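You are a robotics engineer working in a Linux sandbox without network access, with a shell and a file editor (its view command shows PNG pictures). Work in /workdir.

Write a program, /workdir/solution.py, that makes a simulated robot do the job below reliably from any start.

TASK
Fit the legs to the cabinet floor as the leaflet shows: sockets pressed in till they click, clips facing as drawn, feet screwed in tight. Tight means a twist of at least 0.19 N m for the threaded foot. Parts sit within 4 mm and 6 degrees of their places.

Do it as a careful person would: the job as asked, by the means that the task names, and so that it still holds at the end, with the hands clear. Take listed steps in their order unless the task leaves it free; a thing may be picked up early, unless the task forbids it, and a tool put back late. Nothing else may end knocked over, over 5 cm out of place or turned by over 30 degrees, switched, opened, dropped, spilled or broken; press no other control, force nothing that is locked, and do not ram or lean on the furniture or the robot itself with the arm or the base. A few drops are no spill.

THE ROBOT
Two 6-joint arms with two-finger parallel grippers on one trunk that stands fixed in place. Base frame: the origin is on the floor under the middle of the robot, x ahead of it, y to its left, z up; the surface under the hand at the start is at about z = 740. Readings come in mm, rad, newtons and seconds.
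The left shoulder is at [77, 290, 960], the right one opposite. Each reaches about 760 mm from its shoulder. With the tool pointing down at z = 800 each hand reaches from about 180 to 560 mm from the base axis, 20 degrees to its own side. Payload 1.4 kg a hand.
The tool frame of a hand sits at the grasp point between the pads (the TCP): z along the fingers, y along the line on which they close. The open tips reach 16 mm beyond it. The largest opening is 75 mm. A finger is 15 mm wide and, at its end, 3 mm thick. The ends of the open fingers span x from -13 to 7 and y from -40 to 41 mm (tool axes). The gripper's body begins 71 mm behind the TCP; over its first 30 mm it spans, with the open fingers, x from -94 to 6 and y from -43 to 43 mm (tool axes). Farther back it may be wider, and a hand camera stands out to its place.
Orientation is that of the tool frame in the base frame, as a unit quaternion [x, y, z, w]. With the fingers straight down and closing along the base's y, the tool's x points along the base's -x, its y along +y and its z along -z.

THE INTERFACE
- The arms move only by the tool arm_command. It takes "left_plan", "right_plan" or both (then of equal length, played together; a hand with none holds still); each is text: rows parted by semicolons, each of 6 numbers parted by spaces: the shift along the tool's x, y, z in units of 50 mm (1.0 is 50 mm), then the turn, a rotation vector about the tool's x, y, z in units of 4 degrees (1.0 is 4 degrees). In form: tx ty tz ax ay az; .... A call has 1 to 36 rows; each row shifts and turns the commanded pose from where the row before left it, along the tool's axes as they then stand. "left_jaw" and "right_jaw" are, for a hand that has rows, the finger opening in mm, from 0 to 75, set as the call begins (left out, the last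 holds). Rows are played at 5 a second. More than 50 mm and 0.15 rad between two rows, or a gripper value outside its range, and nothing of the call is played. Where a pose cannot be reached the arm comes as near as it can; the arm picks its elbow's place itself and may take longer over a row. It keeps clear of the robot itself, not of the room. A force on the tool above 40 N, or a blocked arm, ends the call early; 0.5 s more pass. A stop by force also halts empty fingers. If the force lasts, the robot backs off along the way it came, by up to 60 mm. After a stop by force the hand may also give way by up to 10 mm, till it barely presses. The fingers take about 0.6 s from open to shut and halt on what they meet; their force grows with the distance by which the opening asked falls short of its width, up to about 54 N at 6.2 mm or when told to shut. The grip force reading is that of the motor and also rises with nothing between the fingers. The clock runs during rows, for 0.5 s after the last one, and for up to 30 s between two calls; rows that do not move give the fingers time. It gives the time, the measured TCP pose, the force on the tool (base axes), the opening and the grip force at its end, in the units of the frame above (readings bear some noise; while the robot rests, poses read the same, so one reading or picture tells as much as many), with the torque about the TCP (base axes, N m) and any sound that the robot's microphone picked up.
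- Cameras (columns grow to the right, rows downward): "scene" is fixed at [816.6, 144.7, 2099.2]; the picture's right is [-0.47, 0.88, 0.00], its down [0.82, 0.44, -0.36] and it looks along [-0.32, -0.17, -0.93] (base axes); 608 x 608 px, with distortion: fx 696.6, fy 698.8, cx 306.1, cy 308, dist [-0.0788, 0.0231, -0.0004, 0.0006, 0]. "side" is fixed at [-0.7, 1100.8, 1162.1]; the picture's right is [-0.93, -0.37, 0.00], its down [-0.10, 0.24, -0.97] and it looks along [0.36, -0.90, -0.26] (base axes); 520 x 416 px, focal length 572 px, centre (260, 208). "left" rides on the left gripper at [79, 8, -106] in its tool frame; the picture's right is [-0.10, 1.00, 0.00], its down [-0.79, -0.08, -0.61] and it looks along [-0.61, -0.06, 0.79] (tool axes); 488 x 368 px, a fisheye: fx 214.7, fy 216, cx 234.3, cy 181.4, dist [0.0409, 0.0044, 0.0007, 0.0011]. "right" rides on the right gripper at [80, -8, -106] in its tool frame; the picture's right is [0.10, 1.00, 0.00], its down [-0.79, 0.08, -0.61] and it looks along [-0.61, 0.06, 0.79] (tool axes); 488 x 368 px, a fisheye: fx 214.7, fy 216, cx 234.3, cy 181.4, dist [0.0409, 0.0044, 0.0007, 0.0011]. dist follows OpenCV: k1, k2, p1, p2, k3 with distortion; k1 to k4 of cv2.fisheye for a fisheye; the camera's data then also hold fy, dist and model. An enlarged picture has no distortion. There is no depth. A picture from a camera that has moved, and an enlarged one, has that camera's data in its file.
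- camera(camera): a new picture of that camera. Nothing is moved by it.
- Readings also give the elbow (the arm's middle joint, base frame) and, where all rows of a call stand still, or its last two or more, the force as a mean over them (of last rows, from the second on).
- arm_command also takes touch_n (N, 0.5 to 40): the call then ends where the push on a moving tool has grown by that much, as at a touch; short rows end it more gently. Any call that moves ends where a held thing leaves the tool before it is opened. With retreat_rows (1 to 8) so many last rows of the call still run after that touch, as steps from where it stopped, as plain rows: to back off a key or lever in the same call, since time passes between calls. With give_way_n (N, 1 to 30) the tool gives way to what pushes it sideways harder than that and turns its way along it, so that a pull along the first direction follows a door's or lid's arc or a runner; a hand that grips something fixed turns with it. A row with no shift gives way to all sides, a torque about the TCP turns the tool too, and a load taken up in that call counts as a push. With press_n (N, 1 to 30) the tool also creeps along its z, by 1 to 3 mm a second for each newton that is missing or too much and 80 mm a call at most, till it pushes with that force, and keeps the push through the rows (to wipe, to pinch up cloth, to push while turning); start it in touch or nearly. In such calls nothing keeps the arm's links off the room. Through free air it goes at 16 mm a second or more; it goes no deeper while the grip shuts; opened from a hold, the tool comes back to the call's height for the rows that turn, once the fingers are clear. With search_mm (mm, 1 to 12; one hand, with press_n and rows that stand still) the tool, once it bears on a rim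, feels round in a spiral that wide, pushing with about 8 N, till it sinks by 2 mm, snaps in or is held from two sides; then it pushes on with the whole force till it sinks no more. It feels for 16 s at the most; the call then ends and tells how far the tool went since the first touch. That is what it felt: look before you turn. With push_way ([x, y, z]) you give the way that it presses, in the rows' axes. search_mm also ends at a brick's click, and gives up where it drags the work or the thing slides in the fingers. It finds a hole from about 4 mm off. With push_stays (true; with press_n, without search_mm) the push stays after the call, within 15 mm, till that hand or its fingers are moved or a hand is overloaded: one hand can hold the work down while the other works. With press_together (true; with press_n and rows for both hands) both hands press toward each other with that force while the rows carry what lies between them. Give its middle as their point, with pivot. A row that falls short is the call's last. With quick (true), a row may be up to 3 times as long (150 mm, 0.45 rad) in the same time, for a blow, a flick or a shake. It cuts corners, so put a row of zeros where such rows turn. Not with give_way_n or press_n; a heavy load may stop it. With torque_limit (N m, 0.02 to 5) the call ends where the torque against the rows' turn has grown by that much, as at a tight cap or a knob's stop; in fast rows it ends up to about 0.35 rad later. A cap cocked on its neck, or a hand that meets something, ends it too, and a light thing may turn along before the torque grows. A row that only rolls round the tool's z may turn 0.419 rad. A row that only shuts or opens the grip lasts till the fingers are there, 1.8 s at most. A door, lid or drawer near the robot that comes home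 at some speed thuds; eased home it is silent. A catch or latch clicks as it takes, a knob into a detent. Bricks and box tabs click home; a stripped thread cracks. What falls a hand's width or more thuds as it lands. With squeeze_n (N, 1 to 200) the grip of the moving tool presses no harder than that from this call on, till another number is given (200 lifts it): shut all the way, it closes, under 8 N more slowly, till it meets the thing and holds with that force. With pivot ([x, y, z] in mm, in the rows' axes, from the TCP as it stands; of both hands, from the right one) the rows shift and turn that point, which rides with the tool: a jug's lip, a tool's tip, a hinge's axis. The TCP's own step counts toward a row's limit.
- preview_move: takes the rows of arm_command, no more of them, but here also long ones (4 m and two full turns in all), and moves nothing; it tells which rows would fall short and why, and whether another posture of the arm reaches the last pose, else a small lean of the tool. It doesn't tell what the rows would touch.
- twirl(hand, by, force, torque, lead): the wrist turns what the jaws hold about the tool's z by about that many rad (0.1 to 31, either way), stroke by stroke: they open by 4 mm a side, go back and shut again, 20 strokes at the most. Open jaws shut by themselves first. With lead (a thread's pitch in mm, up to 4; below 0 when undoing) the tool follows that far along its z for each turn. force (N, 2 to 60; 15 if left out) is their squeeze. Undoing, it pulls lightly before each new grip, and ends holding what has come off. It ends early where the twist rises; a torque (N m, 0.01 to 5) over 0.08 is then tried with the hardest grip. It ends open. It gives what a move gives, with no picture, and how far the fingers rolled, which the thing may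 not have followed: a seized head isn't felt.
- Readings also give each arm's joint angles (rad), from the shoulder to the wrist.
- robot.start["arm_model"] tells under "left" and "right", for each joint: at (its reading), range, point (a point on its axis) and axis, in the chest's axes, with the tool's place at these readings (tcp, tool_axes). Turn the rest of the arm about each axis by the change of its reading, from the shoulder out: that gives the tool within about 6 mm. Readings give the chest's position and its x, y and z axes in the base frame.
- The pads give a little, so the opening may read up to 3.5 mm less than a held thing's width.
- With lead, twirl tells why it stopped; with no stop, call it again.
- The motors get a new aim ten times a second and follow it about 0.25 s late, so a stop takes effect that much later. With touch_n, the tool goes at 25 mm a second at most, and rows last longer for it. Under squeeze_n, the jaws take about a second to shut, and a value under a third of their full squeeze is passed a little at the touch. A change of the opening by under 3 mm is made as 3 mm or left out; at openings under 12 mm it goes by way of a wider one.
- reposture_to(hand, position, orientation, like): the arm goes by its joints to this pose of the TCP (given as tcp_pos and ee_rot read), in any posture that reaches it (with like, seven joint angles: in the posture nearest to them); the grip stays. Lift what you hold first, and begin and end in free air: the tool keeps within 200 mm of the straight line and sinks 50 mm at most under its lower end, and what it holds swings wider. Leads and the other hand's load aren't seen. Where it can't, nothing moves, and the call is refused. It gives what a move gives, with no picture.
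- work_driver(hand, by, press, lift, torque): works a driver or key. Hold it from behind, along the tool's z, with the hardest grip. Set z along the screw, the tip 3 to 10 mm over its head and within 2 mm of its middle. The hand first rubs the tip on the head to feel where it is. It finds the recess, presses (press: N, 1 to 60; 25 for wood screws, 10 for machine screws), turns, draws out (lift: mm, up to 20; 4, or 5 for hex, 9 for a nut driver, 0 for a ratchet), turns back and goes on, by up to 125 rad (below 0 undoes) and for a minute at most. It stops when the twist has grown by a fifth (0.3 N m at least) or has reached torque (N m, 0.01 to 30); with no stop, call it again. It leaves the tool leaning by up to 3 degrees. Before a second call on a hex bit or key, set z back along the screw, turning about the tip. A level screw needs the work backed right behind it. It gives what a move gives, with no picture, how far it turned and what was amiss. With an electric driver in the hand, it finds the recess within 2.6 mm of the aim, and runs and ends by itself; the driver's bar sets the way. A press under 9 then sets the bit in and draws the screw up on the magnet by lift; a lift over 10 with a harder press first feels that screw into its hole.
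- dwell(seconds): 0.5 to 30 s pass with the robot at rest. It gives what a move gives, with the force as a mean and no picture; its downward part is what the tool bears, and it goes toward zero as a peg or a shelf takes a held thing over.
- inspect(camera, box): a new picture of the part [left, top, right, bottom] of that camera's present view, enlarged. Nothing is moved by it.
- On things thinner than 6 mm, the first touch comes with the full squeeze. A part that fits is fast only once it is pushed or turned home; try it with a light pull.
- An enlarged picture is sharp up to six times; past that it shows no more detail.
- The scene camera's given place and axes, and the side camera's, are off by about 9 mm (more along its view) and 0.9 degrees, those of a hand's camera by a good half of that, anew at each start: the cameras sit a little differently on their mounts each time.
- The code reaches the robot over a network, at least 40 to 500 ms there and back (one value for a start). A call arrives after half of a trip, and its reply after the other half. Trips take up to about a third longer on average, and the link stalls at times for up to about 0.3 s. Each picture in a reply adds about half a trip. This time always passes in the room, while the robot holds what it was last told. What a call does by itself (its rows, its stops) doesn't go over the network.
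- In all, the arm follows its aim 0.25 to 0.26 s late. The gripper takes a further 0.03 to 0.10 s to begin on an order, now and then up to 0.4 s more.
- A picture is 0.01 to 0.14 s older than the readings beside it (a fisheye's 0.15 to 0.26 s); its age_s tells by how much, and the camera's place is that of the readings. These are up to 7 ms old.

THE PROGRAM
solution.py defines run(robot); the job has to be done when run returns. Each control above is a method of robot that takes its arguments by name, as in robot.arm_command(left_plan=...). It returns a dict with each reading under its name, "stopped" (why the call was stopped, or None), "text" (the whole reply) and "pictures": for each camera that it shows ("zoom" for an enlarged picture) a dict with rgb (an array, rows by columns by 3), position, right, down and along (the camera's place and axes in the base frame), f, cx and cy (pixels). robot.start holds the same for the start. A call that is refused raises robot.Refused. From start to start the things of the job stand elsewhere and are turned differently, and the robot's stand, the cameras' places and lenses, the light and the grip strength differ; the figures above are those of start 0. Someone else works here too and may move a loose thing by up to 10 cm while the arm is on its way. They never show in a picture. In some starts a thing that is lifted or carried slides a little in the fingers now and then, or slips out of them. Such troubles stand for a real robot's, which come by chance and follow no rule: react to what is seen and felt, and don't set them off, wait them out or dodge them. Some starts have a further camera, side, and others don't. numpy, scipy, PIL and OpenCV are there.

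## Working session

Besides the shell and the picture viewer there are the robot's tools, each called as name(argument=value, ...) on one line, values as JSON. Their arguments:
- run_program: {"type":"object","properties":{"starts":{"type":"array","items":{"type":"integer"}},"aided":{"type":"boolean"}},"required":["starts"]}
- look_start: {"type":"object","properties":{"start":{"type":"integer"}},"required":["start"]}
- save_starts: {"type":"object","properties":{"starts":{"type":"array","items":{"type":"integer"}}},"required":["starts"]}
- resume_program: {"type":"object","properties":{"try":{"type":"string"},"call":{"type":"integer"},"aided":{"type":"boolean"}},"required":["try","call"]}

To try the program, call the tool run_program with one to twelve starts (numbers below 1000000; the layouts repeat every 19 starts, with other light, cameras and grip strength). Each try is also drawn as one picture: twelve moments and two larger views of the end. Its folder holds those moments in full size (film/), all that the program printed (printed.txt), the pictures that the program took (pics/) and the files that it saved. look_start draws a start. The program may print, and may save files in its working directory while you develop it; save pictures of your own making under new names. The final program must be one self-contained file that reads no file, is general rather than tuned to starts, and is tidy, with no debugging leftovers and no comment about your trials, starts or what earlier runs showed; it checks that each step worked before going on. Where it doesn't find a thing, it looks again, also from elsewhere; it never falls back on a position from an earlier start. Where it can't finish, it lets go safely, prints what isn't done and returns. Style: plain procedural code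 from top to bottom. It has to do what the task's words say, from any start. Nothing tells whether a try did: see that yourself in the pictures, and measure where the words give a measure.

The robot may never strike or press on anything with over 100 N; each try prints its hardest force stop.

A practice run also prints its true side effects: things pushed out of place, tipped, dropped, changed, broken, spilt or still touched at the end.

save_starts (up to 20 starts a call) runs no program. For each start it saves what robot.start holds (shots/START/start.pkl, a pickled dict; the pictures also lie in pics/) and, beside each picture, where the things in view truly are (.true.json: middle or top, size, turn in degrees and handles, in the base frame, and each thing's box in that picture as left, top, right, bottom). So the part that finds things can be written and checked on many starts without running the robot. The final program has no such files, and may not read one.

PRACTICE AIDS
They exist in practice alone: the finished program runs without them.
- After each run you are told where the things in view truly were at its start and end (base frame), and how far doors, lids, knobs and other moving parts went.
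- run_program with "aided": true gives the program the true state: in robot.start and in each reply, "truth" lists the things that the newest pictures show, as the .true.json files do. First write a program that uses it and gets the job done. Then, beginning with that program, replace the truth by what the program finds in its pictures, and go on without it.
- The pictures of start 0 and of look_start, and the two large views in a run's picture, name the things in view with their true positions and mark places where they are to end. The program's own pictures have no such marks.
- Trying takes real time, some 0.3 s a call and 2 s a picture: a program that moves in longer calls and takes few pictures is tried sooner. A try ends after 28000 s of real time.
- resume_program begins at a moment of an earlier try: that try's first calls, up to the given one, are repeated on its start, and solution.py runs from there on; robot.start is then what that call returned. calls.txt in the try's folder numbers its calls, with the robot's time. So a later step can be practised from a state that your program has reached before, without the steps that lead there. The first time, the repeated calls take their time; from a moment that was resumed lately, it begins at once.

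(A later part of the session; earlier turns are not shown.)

```bash
cd /workdir && cat src/i_find.py src/l_survey.py; cat t5.py
```

```text
CELL = 4.0

def tints(view):
    """For each pixel, from -1 to 1: whether it is of a black part, and whether of a clip. 0 is hidden by the other kind."""
    if "tints" not in view:
        v = np.log(cv2.GaussianBlur(view["rgb"].astype(np.float32), (0, 0), 0.8) + 10)
        x, y = np.meshgrid(np.arange(-125.0, 126, 10), np.arange(-430.0, 431, 10))
        uv = project(view, np.dstack([x, y, ground(x, y)]))
        wood = (sample(v, uv) - (ground(x, y) == FLOOR_Z)[..., None] * [0.2, 0.35, 0.52])[in_sight(view, uv)]
        wood = wood if len(wood) > 20 else np.log([[190.0, 165.0, 130.0]])
        r, g, b = np.moveaxis(v - np.median(wood - wood[:, :1], 0) - np.percentile(wood[:, 0], 60), -1, 0)
        black = np.clip(np.minimum.reduce([(b - np.minimum(1.2 * r + 0.22, 1.4 * r + 0.36)) / 0.08, -r / 0.15, (0.2 - g + (r + b) / 2) / 0.06]), -1, 1)
        orange = np.clip((r - 0.7 * g - 0.3 * b - np.interp(r, [-0.6, 0], [0.3, 0.13])) / 0.06, -1, 1)
        # Where the red is burnt out, a clip looks as pale as the wood.
        orange = np.maximum(orange, np.clip(np.minimum((v[..., 0] - np.log(252)) / 0.04, (r - b) / 0.08), -1, 0))
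        view["tints"] = np.dstack([np.maximum(black, np.minimum(orange, 0)), np.maximum(orange, np.minimum(black, 0))]).astype(np.float32)
    return view["tints"]

def facing(views, point):
    """The views that show this point well."""
    return [v for v in views if in_sight(v, project(v, point), 8) and (point - v["T"][:3, 3]) @ v["T"][:3, 2] > 20
            and np.linalg.norm(point - v["T"][:3, 3]) < 2.1 * v["f"][0]]

def tube_edges(eye, step):
    """A tube's outline but for its lower end, which a holder may hide, with the near edges of its grey band and its bore."""
    P, way, _ = outline(SHAPES["tube"], eye, DARK, step)
    edges = [(P[P[:, 2] > 11], way[P[:, 2] > 11])]
    out = drum(1, 0, 0, int(90 / step))[:int(90 / step)]
    for r, z, lighter, face in ((16, BAND_Z, UP + 0 * out, out), (BORE_R, HEIGHT["tube"], out, UP)):
        P = r * out + z * UP
        way = unit(np.cross(np.cross(UP, out), P - eye))
        ok = (np.sum(unit(eye - P) * face, 1) > 0.2) & (out @ unit(eye * [1, 1, 0]) > 0.3)
        edges.append((P[ok], (way * np.sign(np.sum(way * lighter, 1))[:, None])[ok]))
    P, way = (np.vstack(e) for e in zip(*edges))
    return P, way, np.full(len(P), DARK)

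def part_edges(kind, step=1.5):
    """A part's outline as a function of the eye, worked out anew only when the eye has moved round it."""
    known = []
    def edges_of(eye):
        for way, edges in known:
            if way @ unit(eye - MIDDLE[kind]) > 0.9993:
                return edges
        edges = tube_edges(eye, step) if kind == "tube" else outline(SHAPES[kind], eye, ORANGE if kind == "clip" else DARK, step)
        known.append((unit(eye - MIDDLE[kind]), edges))
        return known[-1][1]
    return edges_of

def colour_at(view, kind, T):
    """The tints of the pixels that would show the part."""
    return tints(view)[cv2.erode(paint(view, SHAPES[kind], T), np.ones((3, 3))) > view.get("hidden", 0), int(kind == "clip")]

def band_shows(views, T):
    """Whether a tube's grey band is where T has it, rather than its black end or the bare top beyond that."""
    contrasts = []
    for view in views:
        eye = moved(np.linalg.inv(T), view["T"][:3, 3])
        way = turn(np.multiply.outer(np.linspace(-0.8, 0.8, 9), UP)) @ unit(eye * [1, 1, 0])
        aside = np.broadcast_to(24 * np.cross(UP, way[4]), way.shape)
        uv = project(view, moved(T, np.array([16 * way, 16 * way, aside, -aside]) + np.multiply.outer([[98], [80], [98], [98]], UP)))
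        if in_sight(view, uv[:2]).all() and np.hypot(*eye[:2]) > 0.25 * abs(eye[2] - 90):
            band, shaft, *beside = np.log(np.median(sample(view["rgb"], uv), 1) + 10)
            contrasts.append([np.mean(band - shaft), np.abs(beside - band).max(1).min()])
    to_shaft, to_top = np.median(contrasts, 0) if contrasts else (1, 1)
    return to_shaft > 0.5 and (to_top > 0.2 or abs(T[2, 2]) > 0.5)

def stands_out(views, kind, T):
    """From 0 to 1: how far the pictures have the part's colour where it would lie, and not all round it."""
    inside, around = [np.zeros(1)], [np.zeros(1)]
    for view in views:
        mask = paint(view, SHAPES[kind], T)
        rim = cv2.dilate(mask, np.ones((11, 11))) - cv2.dilate(mask, np.ones((5, 5))) > view.get("hidden", 0)
        inside.append(colour_at(view, kind, T))
        around.append(tints(view)[rim, int(kind == "clip")] <= 0)
    return np.clip(np.concatenate(inside).mean() + 0.3, 0, 1) * min(1.5 * np.concatenate(around).mean(), 1)

def fit_part(views, kind, T, doubt, reaches):
    """Fits a part's pose, nudged about its middle in the floor's axes. Gives the pose and how well it is seen, from 0 to 1."""
    at = frame(p=moved(T, MIDDLE[kind]))
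    place = lambda x: at @ nudge(x) @ np.linalg.inv(at) @ T
    x, matched, seen, _ = fit_edges(views, part_edges(kind), place, np.maximum(doubt, 1e-4), reaches, None, 0.4)
    share = matched / (seen + 40) * stands_out(views, kind, place(x))
    return place(x), share if kind != "tube" or band_shows(views, place(x)) else 0.55 * share

def fit_resting(views, kind, T, thorough):
    """Fits a part that may slide and turn on its top. A thorough fit starts from other headings and places too."""
    at = frame(p=moved(T, MIDDLE[kind]))
    starts = [(0, 0)]
    if thorough and (kind == "clip") == (abs(T[2, 2]) > 0.9):
        starts += [(by, along) for by in (0, 180) for along in (-15, 15)] * (kind == "tube")
        starts += [(by, 0) for by in (25, -25, 50, -50, 75, -75, 180, 150, -150, 110, -110)]
    fits = []
    for by, along in starts:
        start = at @ frame(turn(np.radians(by) * UP), along * T[:3, 2]) @ np.linalg.inv(at) @ T
        fits.append(fit_part(views, kind, start, [5, 5, 0, 0, 0, 0.3], (8, 6, 4, 3, 3)))
        if fits[-1][1] > 0.7:
            break
    return max(fits, key=lambda fit: fit[1])

def best_of(views, rivals, thorough):
    """The one among rival guesses at a place that fits the pictures best, set free of its rest if that fits much better."""
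    shown = facing(views, middle(rivals[0]))
    for g in rivals:
        g["T"], g["share"] = fit_resting(shown, g["kind"], g["T"], thorough)
    best = dict(max(rivals, key=lambda g: g["share"]))
    T, share = fit_part(shown, best["kind"], best["T"], [5, 5, 6, 0.3, 0.3, 0.3], (12, 9, 6, 4, 3, 3))
    if share > best["share"] + 0.12 and (np.linalg.norm(T[2, :3] - best["T"][2, :3]) > 0.14 or abs(T[2, 3] - best["T"][2, 3]) > 11):
        best.update(T=T, share=share if share > 0.6 else best["share"], rest=None)
    if best["kind"] == "tube" and best["T"][2, 2] > 0.5 and not band_shows(shown, best["T"]):
        best["T"] = best["T"] @ frame(turn([0, np.pi, 0]), HEIGHT["tube"] * UP)
    best["rivals"] = [(g["kind"], g["rest"], round(float(g["merit"]), 2), round(float(g["share"]), 2)) for g in sorted(rivals, key=lambda g: -g["share"])[:2]]  #DEV
    return best

def vote_on_room(views, xs, ys):
    """How far the pictures agree that each cell over the bench holds a black part, or a clip."""
    x, y, z = np.meshgrid(xs, ys, CELL * (np.arange(28) + 0.5), indexing="ij")
    P = np.stack([x, y, z + ground(x, y)], -1).astype(np.float32)
    votes, count = np.zeros(x.shape + (2,), np.float32), np.zeros(x.shape, np.float32)
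    for view in views:
        near = np.linalg.norm(P[:, :, 0] - view["T"][:3, 3], axis=-1) < 2.1 * view["f"][0]
        near &= in_sight(dict(view, hidden=np.zeros(view["rgb"].shape[:2])), project(view, P[:, :, 7]), -40)
        if near.any():
            uv = project(view, P[near])
            ok = in_sight(view, uv)
            grown = cv2.dilate(tints(view), np.ones((3, 3)))
            votes[near] += ok[..., None] * np.vstack([sample(grown, piece) for piece in np.array_split(uv, 4) if len(piece)])
            count[near] += ok
    return votes / np.maximum(count + 0.5, 2.5)[..., None]

def match_rests(room, kind, rest):
    """For a part resting in this way over each cell: how well it fills the room that was voted for, at its best heading."""
    cells = np.stack(np.meshgrid(np.arange(-15, 16), np.arange(-15, 16), np.arange(28), indexing="ij"), -1)
    room = np.pad(np.moveaxis(room, 2, 0), ((0, 0), (18, 18), (18, 18)), constant_values=-0.3)
    _, nx, ny = np.array(room.shape) - 36
    headings = np.arange(0, 2 * np.pi, np.pi / 12) if kind == "clip" or rest[1] % 180 else np.zeros(1)
    T = resting(kind, rest, z=0)
    P = (cells + [0, 0, 0.5]) * CELL
    depth = outside_by(kind, moved(np.linalg.inv(T), P))
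    body = depth < 0
    beside = (depth > 5) & (depth < 9) & body.any((0, 1)) & ~(depth < 4).any(2, keepdims=True)
    some = lambda points, n: points[np.random.default_rng(0).permutation(len(points))[:n]]
    body, beside = some(P[body & (depth > -7)], 60), some(P[beside], 40)
    merits = []
    for heading in headings:
        mean = lambda points: sum(room[k, i:i + nx, j:j + ny] for i, j, k in np.round(
            points @ turn(heading * UP).T / CELL + [18, 18, -0.5]).astype(int)) / len(points)
        merits.append(mean(body) - 0.35 * (mean(beside) + 1))
    return np.max(merits, 0), headings[np.argmax(merits, 0)]

def overlap(a, b):
    inner = moved(np.linalg.inv(b["T"]) @ a["T"], np.vstack([0.75 * V + 0.25 * V.mean(0) for V in SHAPES[a["kind"]]]))
    return np.linalg.norm(middle(a) - middle(b)) < 20 or np.mean(outside_by(b["kind"], inner) < -1) > 0.1

def hiding(views, parts):
    """Copies of the views in which these parts' pixels don't count."""
    for view in views:
        layers(view), tints(view)
    pieces = [moved(p["T"], V) for p in parts for V in SHAPES[p["kind"]]]
    return [dict(view, hidden=view.get("hidden", 0) | paint(view, pieces, grow=2)) for view in views]

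def guess_parts(views):
    """Rough poses of whatever may be a part on the bench, the likeliest first."""
    xs, ys = np.arange(-200, 310, CELL), np.arange(-470, 470, CELL)
    room = vote_on_room(views, xs, ys)
    guesses = []
    for kind in SHAPES:
        for rest in RESTS[kind]:
            merit, heading = match_rests(room[..., int(kind == "clip")], kind, rest)
            merit = merit.astype(np.float32)
            for i, j in np.argwhere((merit >= cv2.dilate(merit, np.ones((7, 7)))) & (merit > 0.05)):
                guesses.append({"kind": kind, "rest": rest, "merit": merit[i, j], "at": np.array([xs[i], ys[j]]),
                                "T": resting(kind, rest, heading[i, j], xs[i], ys[j])})
    taken = [faces(moved(WORLD["bench"], V)) for V in FIXTURES[:4]]
    return sorted((g for g in guesses if min((F @ np.r_[middle(g), 1]).max() for F in taken) > 0), key=lambda g: -g["merit"])

def find_parts(views, known):
    """Finds the loose parts that the views show beside the known ones: first the plain ones, then those still wanted."""
    guesses, found, doubtful = guess_parts(views), [], []
    views = hiding(views, known)
    wanted = lambda g: sum(p["kind"] == g["kind"] for p in known + found) < 4 and not any(overlap(g, p) for p in known + found)
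    guesses = [g for g in guesses if wanted(g)]
    while guesses and len(doubtful) < 50:
        first = guesses[0]
        rivals = list({(g["kind"], g["rest"]): g for g in guesses[::-1] if np.linalg.norm(g["at"] - first["at"]) < 25
                       and (g["kind"] == "clip") == (first["kind"] == "clip")}.values())
        guesses = [g for g in guesses if not any(g is r for r in rivals)]
        best = best_of(views, rivals, False)
        if best["share"] > 0.7:
            found.append(best)
            guesses = [g for g in guesses if wanted(g)]
            views = hiding(views, [best])
        else:
            doubtful.append(rivals)
    doubtful = [[g for g in rivals if wanted(g) and g["merit"] + g["share"] > 0.3] for rivals in doubtful]
    for best in sorted((best_of(views, rivals, True) for rivals in doubtful if rivals), key=lambda g: -g["share"]):
        if best["share"] > 0.22 and wanted(best):
            found.append(best)
    return found

# Places of the left hand, with its heading, from which to look over the bench; the right hand takes their mirror images.
LOOKOUTS = [[(-70, 110, 950, -20), (-20, 250, 945, 50), (-70, 340, 960, 0), (-20, 400, 945, -45), (50, 350, 935, 10)],
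            [(20, 40, 950, -60), (30, 200, 960, 0), (-120, 280, 950, 70), (-120, 400, 950, -20), (110, 380, 930, 30), (110, 270, 930, -30)]]
ZOOMS = [(-190, 290, 190, 470), (-190, 200, -470, -190), (-190, 170, -230, 230)]

def scene_zoom(arms, region):
    """An enlarged picture of the scene camera that shows this part of the bench, with the robot's pixels hidden."""
    scene = WORLD["scene"]
    uv = np.clip(project(scene, block(*region, TABLE_Z, TABLE_Z + 120)), 0, scene["rgb"].shape[1::-1])
    view = view_of(arms[0]["robot"].inspect(camera="scene", box=[int(v) for v in (*uv.min(0), *uv.max(0))])["pictures"]["zoom"])
    view["T"] = scene["T"] @ np.linalg.inv(scene["given"]) @ view["T"]
    pieces = [moved(arms[0]["stand"], SHELF)]
    for arm in arms:
        joints = moved(arm["stand"], skeleton(arm["chain"], arm["q"])[2])[1:, None] + drum(50, -40, 40, 8)
        pieces += [np.vstack(ends) for ends in zip(joints, joints[1:])] + [moved(true_pose(arm), V) for V in jaw_pieces(75) + PALM + CAMERA]
    view["hidden"] = paint(view, pieces, grow=8)
    keep(view)  #DEV
    return view

def floor_slide(arms, parts):
    """The pose that the scene camera now sees the floor in."""
    view = scene_zoom(arms, ZOOMS[2])
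    view["hidden"] |= paint(view, hulls(parts), grow=3)
    P, way, layer = bench_edges(view["T"][:3, 3], open_holes(parts))
    edges = P[layer == BLUE], way[layer == BLUE], layer[layer == BLUE]
    for anywhere, reaches in ((False, (4, 3, 2, 2)), (False, (20, 12, 7, 4, 2, 2)), (True, (14, 10, 7, 4, 2, 2))):
        rough = find_floor(view) if anywhere else np.eye(4)
        place = lambda x: rough @ frame(turn(x[2] * UP), [x[0], x[1], 0])
        x, matched, seen, H = fit_edges([view], lambda eye: edges, place, [10, 10, 0.04], reaches, None, 0.3)
        log("  floor", show(gap(np.eye(4), place(x))), matched, seen, np.diag(np.linalg.inv(H))[:2] ** 0.5)  #DEV
        if matched > 0.75 * seen and np.diag(np.linalg.inv(H))[:2].max() < 0.15:
            return place(x)
    return np.eye(4)

def place_scene(arms):
    """Finds the floor, and with it where the robot stands and where the scene camera truly is."""
    scene = view_of(arms[0]["robot"].camera(camera="scene")["pictures"]["scene"])
    stand = np.linalg.inv(find_floor(scene))
    scene.update(given=scene["T"], T=stand @ scene["T"])
    scene["hidden"] = paint(scene, [SHELF], stand, 6)
    matched, seen, _ = locate(scene, HOLES, np.r_[[10] * 3, [0.016] * 3], 0.03)
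    log("scene", matched, seen)  #DEV
    check(matched > max(100, 0.4 * seen), "the floor isn't found")
    WORLD["scene"] = scene
    for arm in arms:
        arm["stand"] = stand
    scene["T"] = np.linalg.inv(floor_slide(arms, [])) @ scene["T"]

def follow_floor(arms, parts):
    """If the floor has slid, moves all that isn't fitted to it the other way in its frame."""
    back = np.linalg.inv(floor_slide(arms, parts))
    corners = np.array([(*hole, FLOOR_Z) for hole in HOLES])
    if np.abs(moved(back, corners) - corners).max() > 0.6:
        WORLD["bench"] = back @ WORLD["bench"]
        for thing in [WORLD["scene"]] + [p for p in parts if not p.get("hole")]:
            thing["T"] = back @ thing["T"]
        for arm in arms:
            arm["stand"] = back @ arm["stand"]
            arm["sights"] = [(q, way, back @ T, weight) for q, way, T, weight in arm["sights"]]
        log("  SLID", show(gap(WORLD["bench"], np.eye(4))))  #DEV

def look_from(arm, parts, x, y, z, heading):
    travel(arm, parts, within_reach(arm, pointing([x, arm["side"] * y, z], arm["side"] * heading)), 2, 75)
    return look(arm, parts)

def get_to_know(arm):
    """Learns how an arm's readings err and where its camera sits, over the bare floor."""
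    for x, y, heading in ((-90, 100, -20), (-50, 70, -40), (-20, 100, 0)):
        look_from(arm, [], x + 20, y + 10, 950, heading)
        look_from(arm, [], x, y, 865, heading)
        seated = seat_camera(arm)
        go(arm, [within_reach(arm, raised(true_pose(arm), 80))])
        if seated and len(arm["sights"]) > 1:
            return
    check(False, "the %s hand's camera doesn't find the floor" % arm["hand"])

def survey(arms, parts):
    """Looks over the whole bench for the parts that are not yet fitted, and again from elsewhere if some are in doubt."""
    fitted = [p for p in parts if p.get("hole")]
    follow_floor(arms, parts)
    views = [scene_zoom(arms, region) for region in ZOOMS]
    shift = np.random.uniform(-1, 1, 4) * [25, 25, 0, 15] * bool(parts)
    for lookouts in LOOKOUTS:
        for arm in arms:
            if not arm["sights"]:
                get_to_know(arm)
            views += [look_from(arm, fitted, *(place + shift)) for place in lookouts]
            park(arms, fitted)
        found = find_parts(views, fitted)
        for p in found:  #DEV
            log(" found", p["kind"], p["rest"], middle(p).round(), "%.2f" % p["share"], p["rivals"])  #DEV
            versus(p)  #DEV
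        for p in found:
            p["failures"] = sum(old.get("failures", 0) for old in parts if np.linalg.norm(middle(old) - middle(p)) < 10)
        if len(fitted + found) == len(JOB) and min(p["share"] for p in found) > 0.45:
            break
    parts[:] = fitted + found

def check_places(view, parts):
    """Checks that the loose parts which the view shows still lie where they did."""
    for part in parts:
        if not part.get("hole") and not part.get("held") and facing([view], middle(part)):
            tint = colour_at(view, part["kind"], part["T"])
            if len(tint) > 60 and tint.mean() < 0.2: log("   tint", part["kind"], middle(part).round(), len(tint), tint.mean())  #DEV
            check(len(tint) < 60 or tint.mean() > -0.4, "a %s is no longer where it was" % part["kind"])

def but(parts, part):
    return [p for p in parts if p is not part]
from t7 import *
for i in [int(a) for a in sys.argv[1:]] or SETS:
    V,P,S,arms,m=survey_data(i)
    for n in('zl','zr','zm'): V[n]['hidden']=paint(V[n],[SHELF],S,3)
    t=time.time();F=find_parts([v for n,v in V.items() if n!='scene'],[]);print('%.0fs'%(time.time()-t),end=' ');judge(F,i)
```

```bash
cd /workdir && cat t7.py | head -30; /usr/bin/time -v python3 t5.py 96 2>&1 | egrep "Maximum res|Elapsed|^[0-9]+s"; free -m; ps aux --sort=-rss | head -5
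```

```text
# t7.py run-glob... : finder on the first survey of each run
from dev import *
import sys,re,os
def first_survey(d,rounds=1):
    L=open(d+'/log.txt').read();ends=sorted({int(n) for n in re.findall(r'#(\d+) \S+ \S+ +found',L)})
    ck=int(re.search(r'CHECKPOINT (\d+)',L)[1]);end=[e for e in ends if e<=ck][:rounds][-1]
    ns=sorted(n for n in(int(f[:-4]) for f in os.listdir(d+'/views')) if n<=end)
    V=[load_view(d.split('/')[-1],n) for n in ns]
    skip={k for i,v in enumerate(V) if v['model']!='fisheye' and v['T'][2,3]<1500 for k in(i-2,i-1,i)}
    V=[v for i,v in enumerate(V) if i not in skip]
    sc=[v for v in V if v['T'][2,3]>1500][-3:]
    return sc+[v for v in V if v['T'][2,3]<1500]
def judge(F,i):
    err=[];msg=[];P=[true_part(t,centre(i)) for t in truth(i%19)]
    for p in P:
        cen=lambda f:moved(f['T'],[13*(f['kind']=='clip'),0,HEIGHT[f['kind']]/2])
        c=[f for f in F if f['kind']==p['kind'] and np.linalg.norm(cen(f)-p['centre'])<12]
        if not c: msg.append(('MISS',p['kind'],p['centre']));continue
        f=c[0];f['ok']=1;tilt=np.degrees(np.arccos(f['T'][2,2]))
        err.append((np.linalg.norm(cen(f)-p['centre']),f['share'],f['merit']))
        if abs(tilt-p['tilt'])>4 or f['share']<0.5 or err[-1][0]>3.5: msg.append((p['kind'],p['centre'],'e%.1f tilt'%err[-1][0],p['tilt'],round(tilt),f['rivals'],round(f['share'],2)))
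    for f in F:
        if 'ok' not in f: msg.append(('FALSE',f['kind'],middle(f).round(),f['rivals'],round(f['share'],2)))
    e=np.array(err);print(i,len(F),'err %.1f %.1f share %.2f..%.2f merit %.2f'%(e[:,0].mean(),e[:,0].max(),e[:,1].min(),e[:,1].max(),e[:,2].min()))
    for x in msg: print('   ',*x,flush=True)
if __name__=='__main__':
    for d in sorted(sum((glob.glob('/workdir/runs/'+a+'*') for a in sys.argv[1:]),[])):
        judge(find_parts(first_survey(d),[]),int(d.split('start')[1]))
               total        used        free      shared  buff/cache   available
Mem:            3984         392        3570          13         276        3592
Swap:              0           0           0
USER       PID %CPU %MEM    VSZ   RSS TTY      STAT START   TIME COMMAND
root         1  0.4  0.3  68216 14988 ?        S<Ll 02:05   5:10 /process_api --firecracker-init --addr 0.0.0.0:2024 --max-ws-buffer-size 32768 --block-local-connections --log-vsock-port 5002 --control-vsock-port 5001 --listen-vsock-port 2024 --tcp-readiness-only --auth-required
agent    13421  0.0  0.1   7112  4232 ?        R    19:22   0:00 ps aux --sort=-rss
agent      971  0.0  0.0   6048  3416 ?        Ss   02:05   0:00 bash /dev/fd/3
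```

```bash
cd /workdir && cat src/j_plan.py src/k_travel.py
```

```text
def skin(pieces, step):
    """Points about `step` apart on convex pieces."""
    mix = np.array([(i, j, 12 - i - j) for i in range(13) for j in range(13 - i)]) / 12
    P = np.vstack(pieces + [(mix @ V[ConvexHull(V).simplices]).reshape(-1, 3) for V in pieces])
    return P[np.unique(np.floor(P / step), axis=0, return_index=True)[1]]

BULK = dict(SHAPES, clip=[drum(20.6, 0, 14)] + SHAPES["clip"][-2:])
BULK_FACES = {kind: [faces(V) for V in pieces] for kind, pieces in BULK.items()}
PART_SKIN = {kind: skin(pieces, 12) for kind, pieces in BULK.items()}
JAW_SKIN = np.vstack([skin(jaw_pieces(0)[2:3], 7), skin(jaw_pieces(0)[3::2], 16)])
PALM_SKIN = skin(PALM + CAMERA, 22)
# The tops count as 8 mm lower than they are, as fingertips may come closer to them than to other things.
BENCH = [(faces(V), V) for V in [block(-260, 480, -900, 460, 600, TABLE_Z - 8), block(*BOARD, 700, BOARD_Z - 8)] + FIXTURES]
FLOOR = [(faces(V), V) for V in [block(-FLOOR_X, FLOOR_X, -FLOOR_Y, FLOOR_Y, 700, FLOOR_Z - 8)]]
# The robot's shelf, column and shoulders, with the room that it keeps round them.
TRUNK = [(faces(V), V) for V in [block(-80, 171, -441, 441, 750, 861), drum(66, 850, 1700, 12)]
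         + [drum(62, 850, 1015, 12) + [60, y, 0] for y in (-300, 300)]]
FAR = 30.0

def hand_skin(opening):
    jaw = JAW_SKIN + [0, opening / 2, 0]
    return np.vstack([jaw, jaw * [1, -1, 1], PALM_SKIN])

def placed(solids, T):
    return [(F @ np.linalg.inv(T), moved(T, V)) for F, V in solids]

def solids_of(parts):
    return [s for p in parts for s in placed(zip(BULK_FACES[p["kind"]], BULK[p["kind"]]), p["T"])]

def obstacles(arm, parts, ignored=(), shy=0):
    """What the arm has to keep clear of. It grows shy of the robot's body each time that it is stopped short of it."""
    trunk = [(F - [0, 0, 0, shy + arm["shy"]], V) for F, V in TRUNK]
    return FLOOR + placed(BENCH, WORLD["bench"]) + placed(trunk, arm["stand"] @ nudge(arm["errors"][:6])) + solids_of(
        p for p in parts if not p.get("held") and not any(p is other for other in ignored))

def clearance(P, solids, far=FAR):
    """How far each set of points stays from the solids, up to far."""
    gaps = np.full(len(P), far)
    low, high = P.min(1) - far, P.max(1) + far
    for F, V in solids:
        a, b = V.min(0), V.max(0)
        sets = np.flatnonzero(((low < b) & (high > a)).all(1))
        if len(sets):
            near = P[sets]
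            i, j = np.nonzero(((near > a - far) & (near < b + far)).all(2))
            np.minimum.at(gaps, sets[i], (near[i, j] @ F[:, :3].T + F[:, 3]).max(1))
    return gaps

def room_for(arm, q, points, solids):
    """The clearance of the arm at these joint angles, with these points in its tool's frame."""
    T = true_pose(arm, q)
    _, _, joints = skeleton(arm["chain"], q + bend(arm, q, 0))
    links = np.concatenate([joints[:, 3:5], np.array([[0.3, 0.7], [0.6, 0.4]]) @ joints[:, 2:4]], 1)
    links = moved(arm["stand"] @ nudge(arm["errors"][:6]), links)
    return np.minimum(clearance(moved(T, points).astype(np.float32), solids), clearance(links, solids, FAR + 45) - 45)

def pointing(p, heading=0.0, pitch=0.0):
    """A tool pose at p whose fingers lean by pitch from straight down toward the heading, both in degrees."""
    heading, pitch = np.broadcast_arrays(np.radians(heading), np.radians(pitch))
    return frame(turn(np.multiply.outer(heading, UP)) @ np.diag([-1.0, 1, -1]) @ turn(np.multiply.outer(pitch, [0, -1, 0])), p)

def list_grips(kind):
    """The tool's poses in a part's frame by which it can be held, each with its width and a cost."""
    holds = {"socket": [(35, 0, 41, 0), (12.7, 6, 56, 6), (4, 6, 34, 6)], "tube": [(77, 0, 32, 0), (82, 4, 32, 2), (55, 4, 32, 1), (28, 4, 32, 6)],
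             "foot": [(39, 0, 55.4, 0), (38, 8, 55.4, 1), (12, 4, 22, 3)], "clip": [(9, 10, 41.2, 0)]}[kind]
    spins = [s + half for s in (-28, -14, 0, 14, 28) for half in (0, 180)] if kind == "clip" else [0]
    grips = [(pointing([0, 0, height], spin, pitch) @ frame(p=[0, 0, -back]), width, cost + np.sin(np.radians(spin)) ** 2 * 4)
             for height, back, width, cost in holds for spin in spins for pitch in np.r_[-170:-70:10, -70:71:5, 80:181:10]]
    if kind == "clip":
        grips += [(frame(turn([np.pi / 2, 0, 0])) @ pointing([25, 7, 0], 0, pitch) @ frame(p=[0, 0, -6]), 14, 6)
                  for pitch in range(0, 360, 15)]
    own = solids_of([{"kind": kind, "T": np.eye(4)}])
    return [g for g in grips if clearance(moved(g[0], hand_skin(g[1] + 3))[None], own)[0] > 0.4]

GRIPS = {kind: list_grips(kind) for kind in SHAPES}

def opening_for(width):
    """How far to open for a grip of this width; at a foot's stem, far enough to pass its disc."""
    return min(width + 17, 75.0) if width > 25 else 68.0

def above_ground(T, points):
    P = moved(T, points)
    return (P[..., 2] - ground(P[..., 0], P[..., 1])).min(-1)

def options(arm, kind, T, solids, rise, grips=None):
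    """For each grip, the cost and the pose of the best way to have the hand at a part in pose T, and up to `rise` above."""
    grips = grips or GRIPS[kind]
    spins = frame(turn(np.multiply.outer(np.radians([0] if kind == "clip" else np.arange(0, 360, 12)), UP)))
    tools = T @ spins @ np.array([g[0] for g in grips])[:, None]
    cost = np.full(tools.shape[:2], np.inf)
    index = np.nonzero(tools[..., 2, 2] < -0.17)
    poses = tools[index]
    if len(poses):
        q = joints_for(arm, raised(poses[:, None], np.array([0, 0.4 * rise, rise])))
        spare = leeway(arm["chain"], q).min(1)
        widths = np.array([g[1] for g in grips])[index[0]]
        own = solids_of([{"kind": kind, "T": T}])
        room = np.zeros(len(poses))
        for width in set(widths):
            points = hand_skin(opening_for(width))
            k = np.flatnonzero((spare > 0.07) & (widths == width))
            k = k[above_ground(poses[k], np.vstack([points, hand_skin(width)[:2 * len(JAW_SKIN)]])) > 1.5]
            for step in range(3):
                here = np.minimum(room_for(arm, q[k, step], points, solids), 12 + 3 * step) if len(k) else 0
                if len(k) and step:
                    here *= clearance(moved(raised(poses[k], 14.0 * step), points), own) > 1.5
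                room[k] = np.minimum(room[k], here) if step else here
                k = k[room[k] > 2.5]
        tilt = np.degrees(np.arccos(-poses[:, 2, 2].clip(-1, 1)))
        cost[index] = np.where(room > 2.5, 300 / (room ** 2 + 1) + (tilt / 22) ** 2 + 30 * poses[:, 2, 1] ** 2
                               + 0.25 / np.maximum(spare, 0.05) + 0.15 * q[:, 0, 5] ** 2, np.inf)
    best = cost.argmin(1)
    rows = np.arange(len(grips))
    return cost[rows, best] + [g[2] / 2 for g in grips], tools[rows, best]

# By rising effort: how a part may be let go on the floor to be taken anew, each with the rest that it then falls into.
LETTINGS = {"socket": [[(0, 0)], [(45, 45), (106, 106), (180, 180)]], "tube": [[(0, 0)], [(180, 180), (90, 90)]],
            "foot": [[(0, 0)], [(62, 62), (82, 62), (180, 180)]], "clip": [[(0, 0)], [(90, 90)]]}

def stations(kind, parts, lettings):
    """Poses on the middle of the floor in which a part can be let go, each with the pose in which it comes to rest."""
    pairs = np.array([[resting(kind, (0, tilt), heading, x, y) for tilt in tilts] for tilts in lettings
                      for x, y in ((-75, -60), (-75, 0), (-75, 60), (0, -70), (0, 0), (0, 70))
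                      for heading in (np.arange(0, 6.2, np.pi / 6) if kind == "clip" or tilts[1] % 180 else [0.0])])
    return pairs[clearance(moved(pairs[:, 0], PART_SKIN[kind]), solids_of(parts)) > 20]

def first_move(arms, parts, candidates, ends):
    """The cheapest of: an arm, a part, the hand's pose at it and a grip, with that grip's cost in ends added."""
    moves = [(np.inf,)]
    for arm, end in zip(arms, ends):
        usable = np.flatnonzero(np.isfinite(end))
        for part in candidates if len(usable) else ():
            grips = [GRIPS[part["kind"]][i] for i in usable]
            cost, tools = options(arm, part["kind"], part["T"], obstacles(arm, parts, [part]), 55, grips)
            cost += end[usable] + 8 * part.get("failures", 0)
            i = cost.argmin()
            moves.append((cost[i], arm, part, tools[i], usable[i]))
    return min(moves, key=lambda move: move[0])

def plan_move(arms, parts, candidates, goal, rise, leg):
    """The next move that brings one of the candidates toward the goal: (arm, part, hand's pose, grip, station or None)."""
    kind = candidates[0]["kind"]
    finish = [options(arm, kind, goal, obstacles(arm, parts, leg), rise)[0] + 4 * (arm["side"] * goal[1, 3] < 0) for arm in arms]
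    for cost in finish:
        cost[[g[2] > 5 for g in GRIPS[kind]]] = np.inf
    move = first_move(arms, parts, candidates, finish)
    best = move + (None,)
    for effort, enough in ((1, 22), (2, 45)):
        pairs = stations(kind, parts, sum(LETTINGS[kind][:effort], [])) if best[0] > enough else []
        if len(pairs):
            poses, index = np.unique(pairs.reshape(-1, 4, 4), axis=0, return_inverse=True)
            table = np.array([[options(arm, kind, T, solids, 45)[0] for T in poses] for arm in arms for solids in [obstacles(arm, parts)]])
            put, take = (table[:, i] for i in index.reshape(-1, 2).T)
            # A tube that is laid down may roll away.
            put = put + (8 + 60 * (kind == "tube") * (np.abs(pairs[:, 0, 2, 2]) < 0.5) + 15 * np.ptp(pairs[..., 2, 2], axis=1))[:, None]
            ends = np.array(finish)
            for _ in range(3):
                onward = put + (take + ends[:, None]).min((0, 2))[:, None]
                ends = np.minimum(ends, onward.min(1))
            move = first_move(arms, parts, candidates, onward.min(1))
            if move[0] < best[0]:
                best = move + (pairs[onward[[arm is move[1] for arm in arms].index(True), :, move[4]].argmin()],)
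    log("  plan %.1f" % best[0])  #DEV
    return best[1:] if np.isfinite(best[0]) else None

def carried(arm, opening=None):
    """Points on the hand and on what it holds."""
    points = hand_skin(max(arm["width"], opening or 0))
    return np.vstack([points, moved(arm["grip"], PART_SKIN[arm["held"]["kind"]])]) if arm["held"] else points

def find_path(arm, goal, points, solids):
    """Joint angles that lead to those of the goal with room to spare, or None."""
    chain, start = arm["chain"], arm["q"]
    ends = np.array([start, goal])
    at_ends = room_for(arm, ends, points, solids)
    def ways_up(q):
        T = true_pose(arm, q)
        inward = unit((moved(arm["stand"], chain["point"][0]) - T[:3, 3]) * [1, 1, 0])
        Q = joints_for(arm, np.array([frame(turn(tip * np.cross(UP, inward)) @ T[:3, :3], T[:3, 3] + up * UP + back * inward)
                                      for up in (25, 50, 80, 110, 150, 200) for tip in (0, 0.3, 0.6, -0.3) for back in (0, 50, -50)]
                                     + [raised(drawn_back(T, back), up) for back in (30, 60, 100) for up in (0, 30, 70)]))
        Q = Q[leeway(chain, Q) > 0.04]
        return [q, *Q[room_for(arm, Q, points, solids) > 12]] if len(Q) else [q]
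    def length(a, b):
        return np.linalg.norm((a - b) * [4, 4, 3, 2, 2, 0.7])
    def free(a, b, margin):
        Q = np.vstack([a, spaced(arm, [a, b], 12)])
        away = np.linalg.norm(true_pose(arm, Q)[:, None, :3, 3] - true_pose(arm, ends)[:, :3, 3], axis=-1)
        return np.all(room_for(arm, Q, points, solids) > np.minimum(margin, np.minimum(at_ends - 2 + 0.5 * away, np.maximum(at_ends - 2, 0) + 0.004 * margin * away).min(1)))
    ups, downs = ways_up(start), ways_up(goal)
    pairs = sorted((length(start, a) + length(a, b) + length(b, goal), i, j) for i, a in enumerate(ups) for j, b in enumerate(downs))
    for margin in (22, 11, 4):
        up_free, down_free, tried = {}, {}, 0
        for _, i, j in pairs:
            if i not in up_free:
                up_free[i] = free(start, ups[i], margin)
            if up_free[i] and j not in down_free:
                down_free[j] = free(downs[j], goal, margin)
            if up_free[i] and down_free[j] and tried < 400:
                tried += 1
                if free(ups[i], downs[j], margin):
                    return [ups[i]] * 2 * (i > 0) + [downs[j]] * 2 * (j > 0) + [goal]
    return None

PARKED = np.array([-1.38, 0.25, 1.4, 1.4, 1.57, 0.0])

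def check(ok, trouble):
    if not ok:
        raise RuntimeError(trouble)

def go(arm, Q, **settings):
    """Plays a move, and checks that it ran to its end and that what the hand held is still in it."""
    reply = play(arm, Q, **settings)
    if arm["held"] and arm["width"] < arm["held width"] - 5:
        arm["held"]["held"], arm["held"] = False, None
        check(False, "a part slipped out of the fingers")
    check(arm["aim"] is not None, "a move was stopped")
    return reply

def straight(arm, T, **settings):
    """Goes straight to the pose T. Gives how far the tool stays above it."""
    Q = line(arm, T)
    check(leeway(arm["chain"], Q).min() > -0.02, "a pose is out of reach")
    go(arm, Q, **settings)
    return true_pose(arm)[2, 3] - T[2, 3]

def travel(arm, parts, q, wait=2, jaw=None):
    """Goes to the joint angles q by a clear way. The fingers take their opening before it, or after it if they lack the room."""
    solids = obstacles(arm, parts)
    if jaw is not None and jaw < arm["width"] - 3:
        anchor(arm)
        stay(arm, 3, jaw, squeeze_n=20)
    cramped = jaw is not None and jaw > arm["width"] + 3 and room_for(arm, arm["q"][None], carried(arm, jaw), solids)[0] < 12
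    path = find_path(arm, q, carried(arm, None if cramped else jaw), solids)
    check(path is not None, "there is no clear way for the arm")
    go(arm, path, wait=wait, jaw=None if cramped else jaw)
    if cramped:
        stay(arm, 4, jaw)

def within_reach(arm, T):
    """Joint angles for the pose T, or for that pose tipped outward or drawn in as little as it takes."""
    inward = unit((moved(arm["stand"], arm["chain"]["point"][0]) - T[:3, 3]) * [1, 1, 0])
    tries = sorted((tip + back / 120, tip, back) for tip in np.arange(0, 0.9, 0.07) for back in (0, 30, 60, 100, 150))
    Q = joints_for(arm, np.array([frame(turn(tip * np.cross(UP, inward)) @ T[:3, :3], T[:3, 3] + back * inward) for _, tip, back in tries]))
    return Q[np.minimum(leeway(arm["chain"], Q), 0.1).argmax()]

def park(arms, parts, busy=None):
    for arm in arms:
        if arm is not busy and np.abs(arm["q"] - PARKED).max() > 0.2:
            travel(arm, parts, PARKED, 2)
            arm["aim"] = None

def relieve(arm, push=0):
    """Takes the push off the tool, a hard one in two steps."""
    if push > 25 and arm["aim"] is not None:
        play(arm, [arm["goal"]], push=-0.65 * push * UP)
    anchor(arm)
    play(arm, [arm["goal"]], wait=1)

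def let_go(arm, rise):
    """Opens the fingers where they stand and draws the hand straight up."""
    relieve(arm)
    if arm["held"]:
        arm["held"].update(T=arm["held"].get("goal", true_pose(arm) @ arm["grip"]), held=False)
    arm["held"] = None
    stay(arm, 3, opening_for(arm["width"]))
    straight(arm, raised(true_pose(arm), rise), step=20, wait=2)
```

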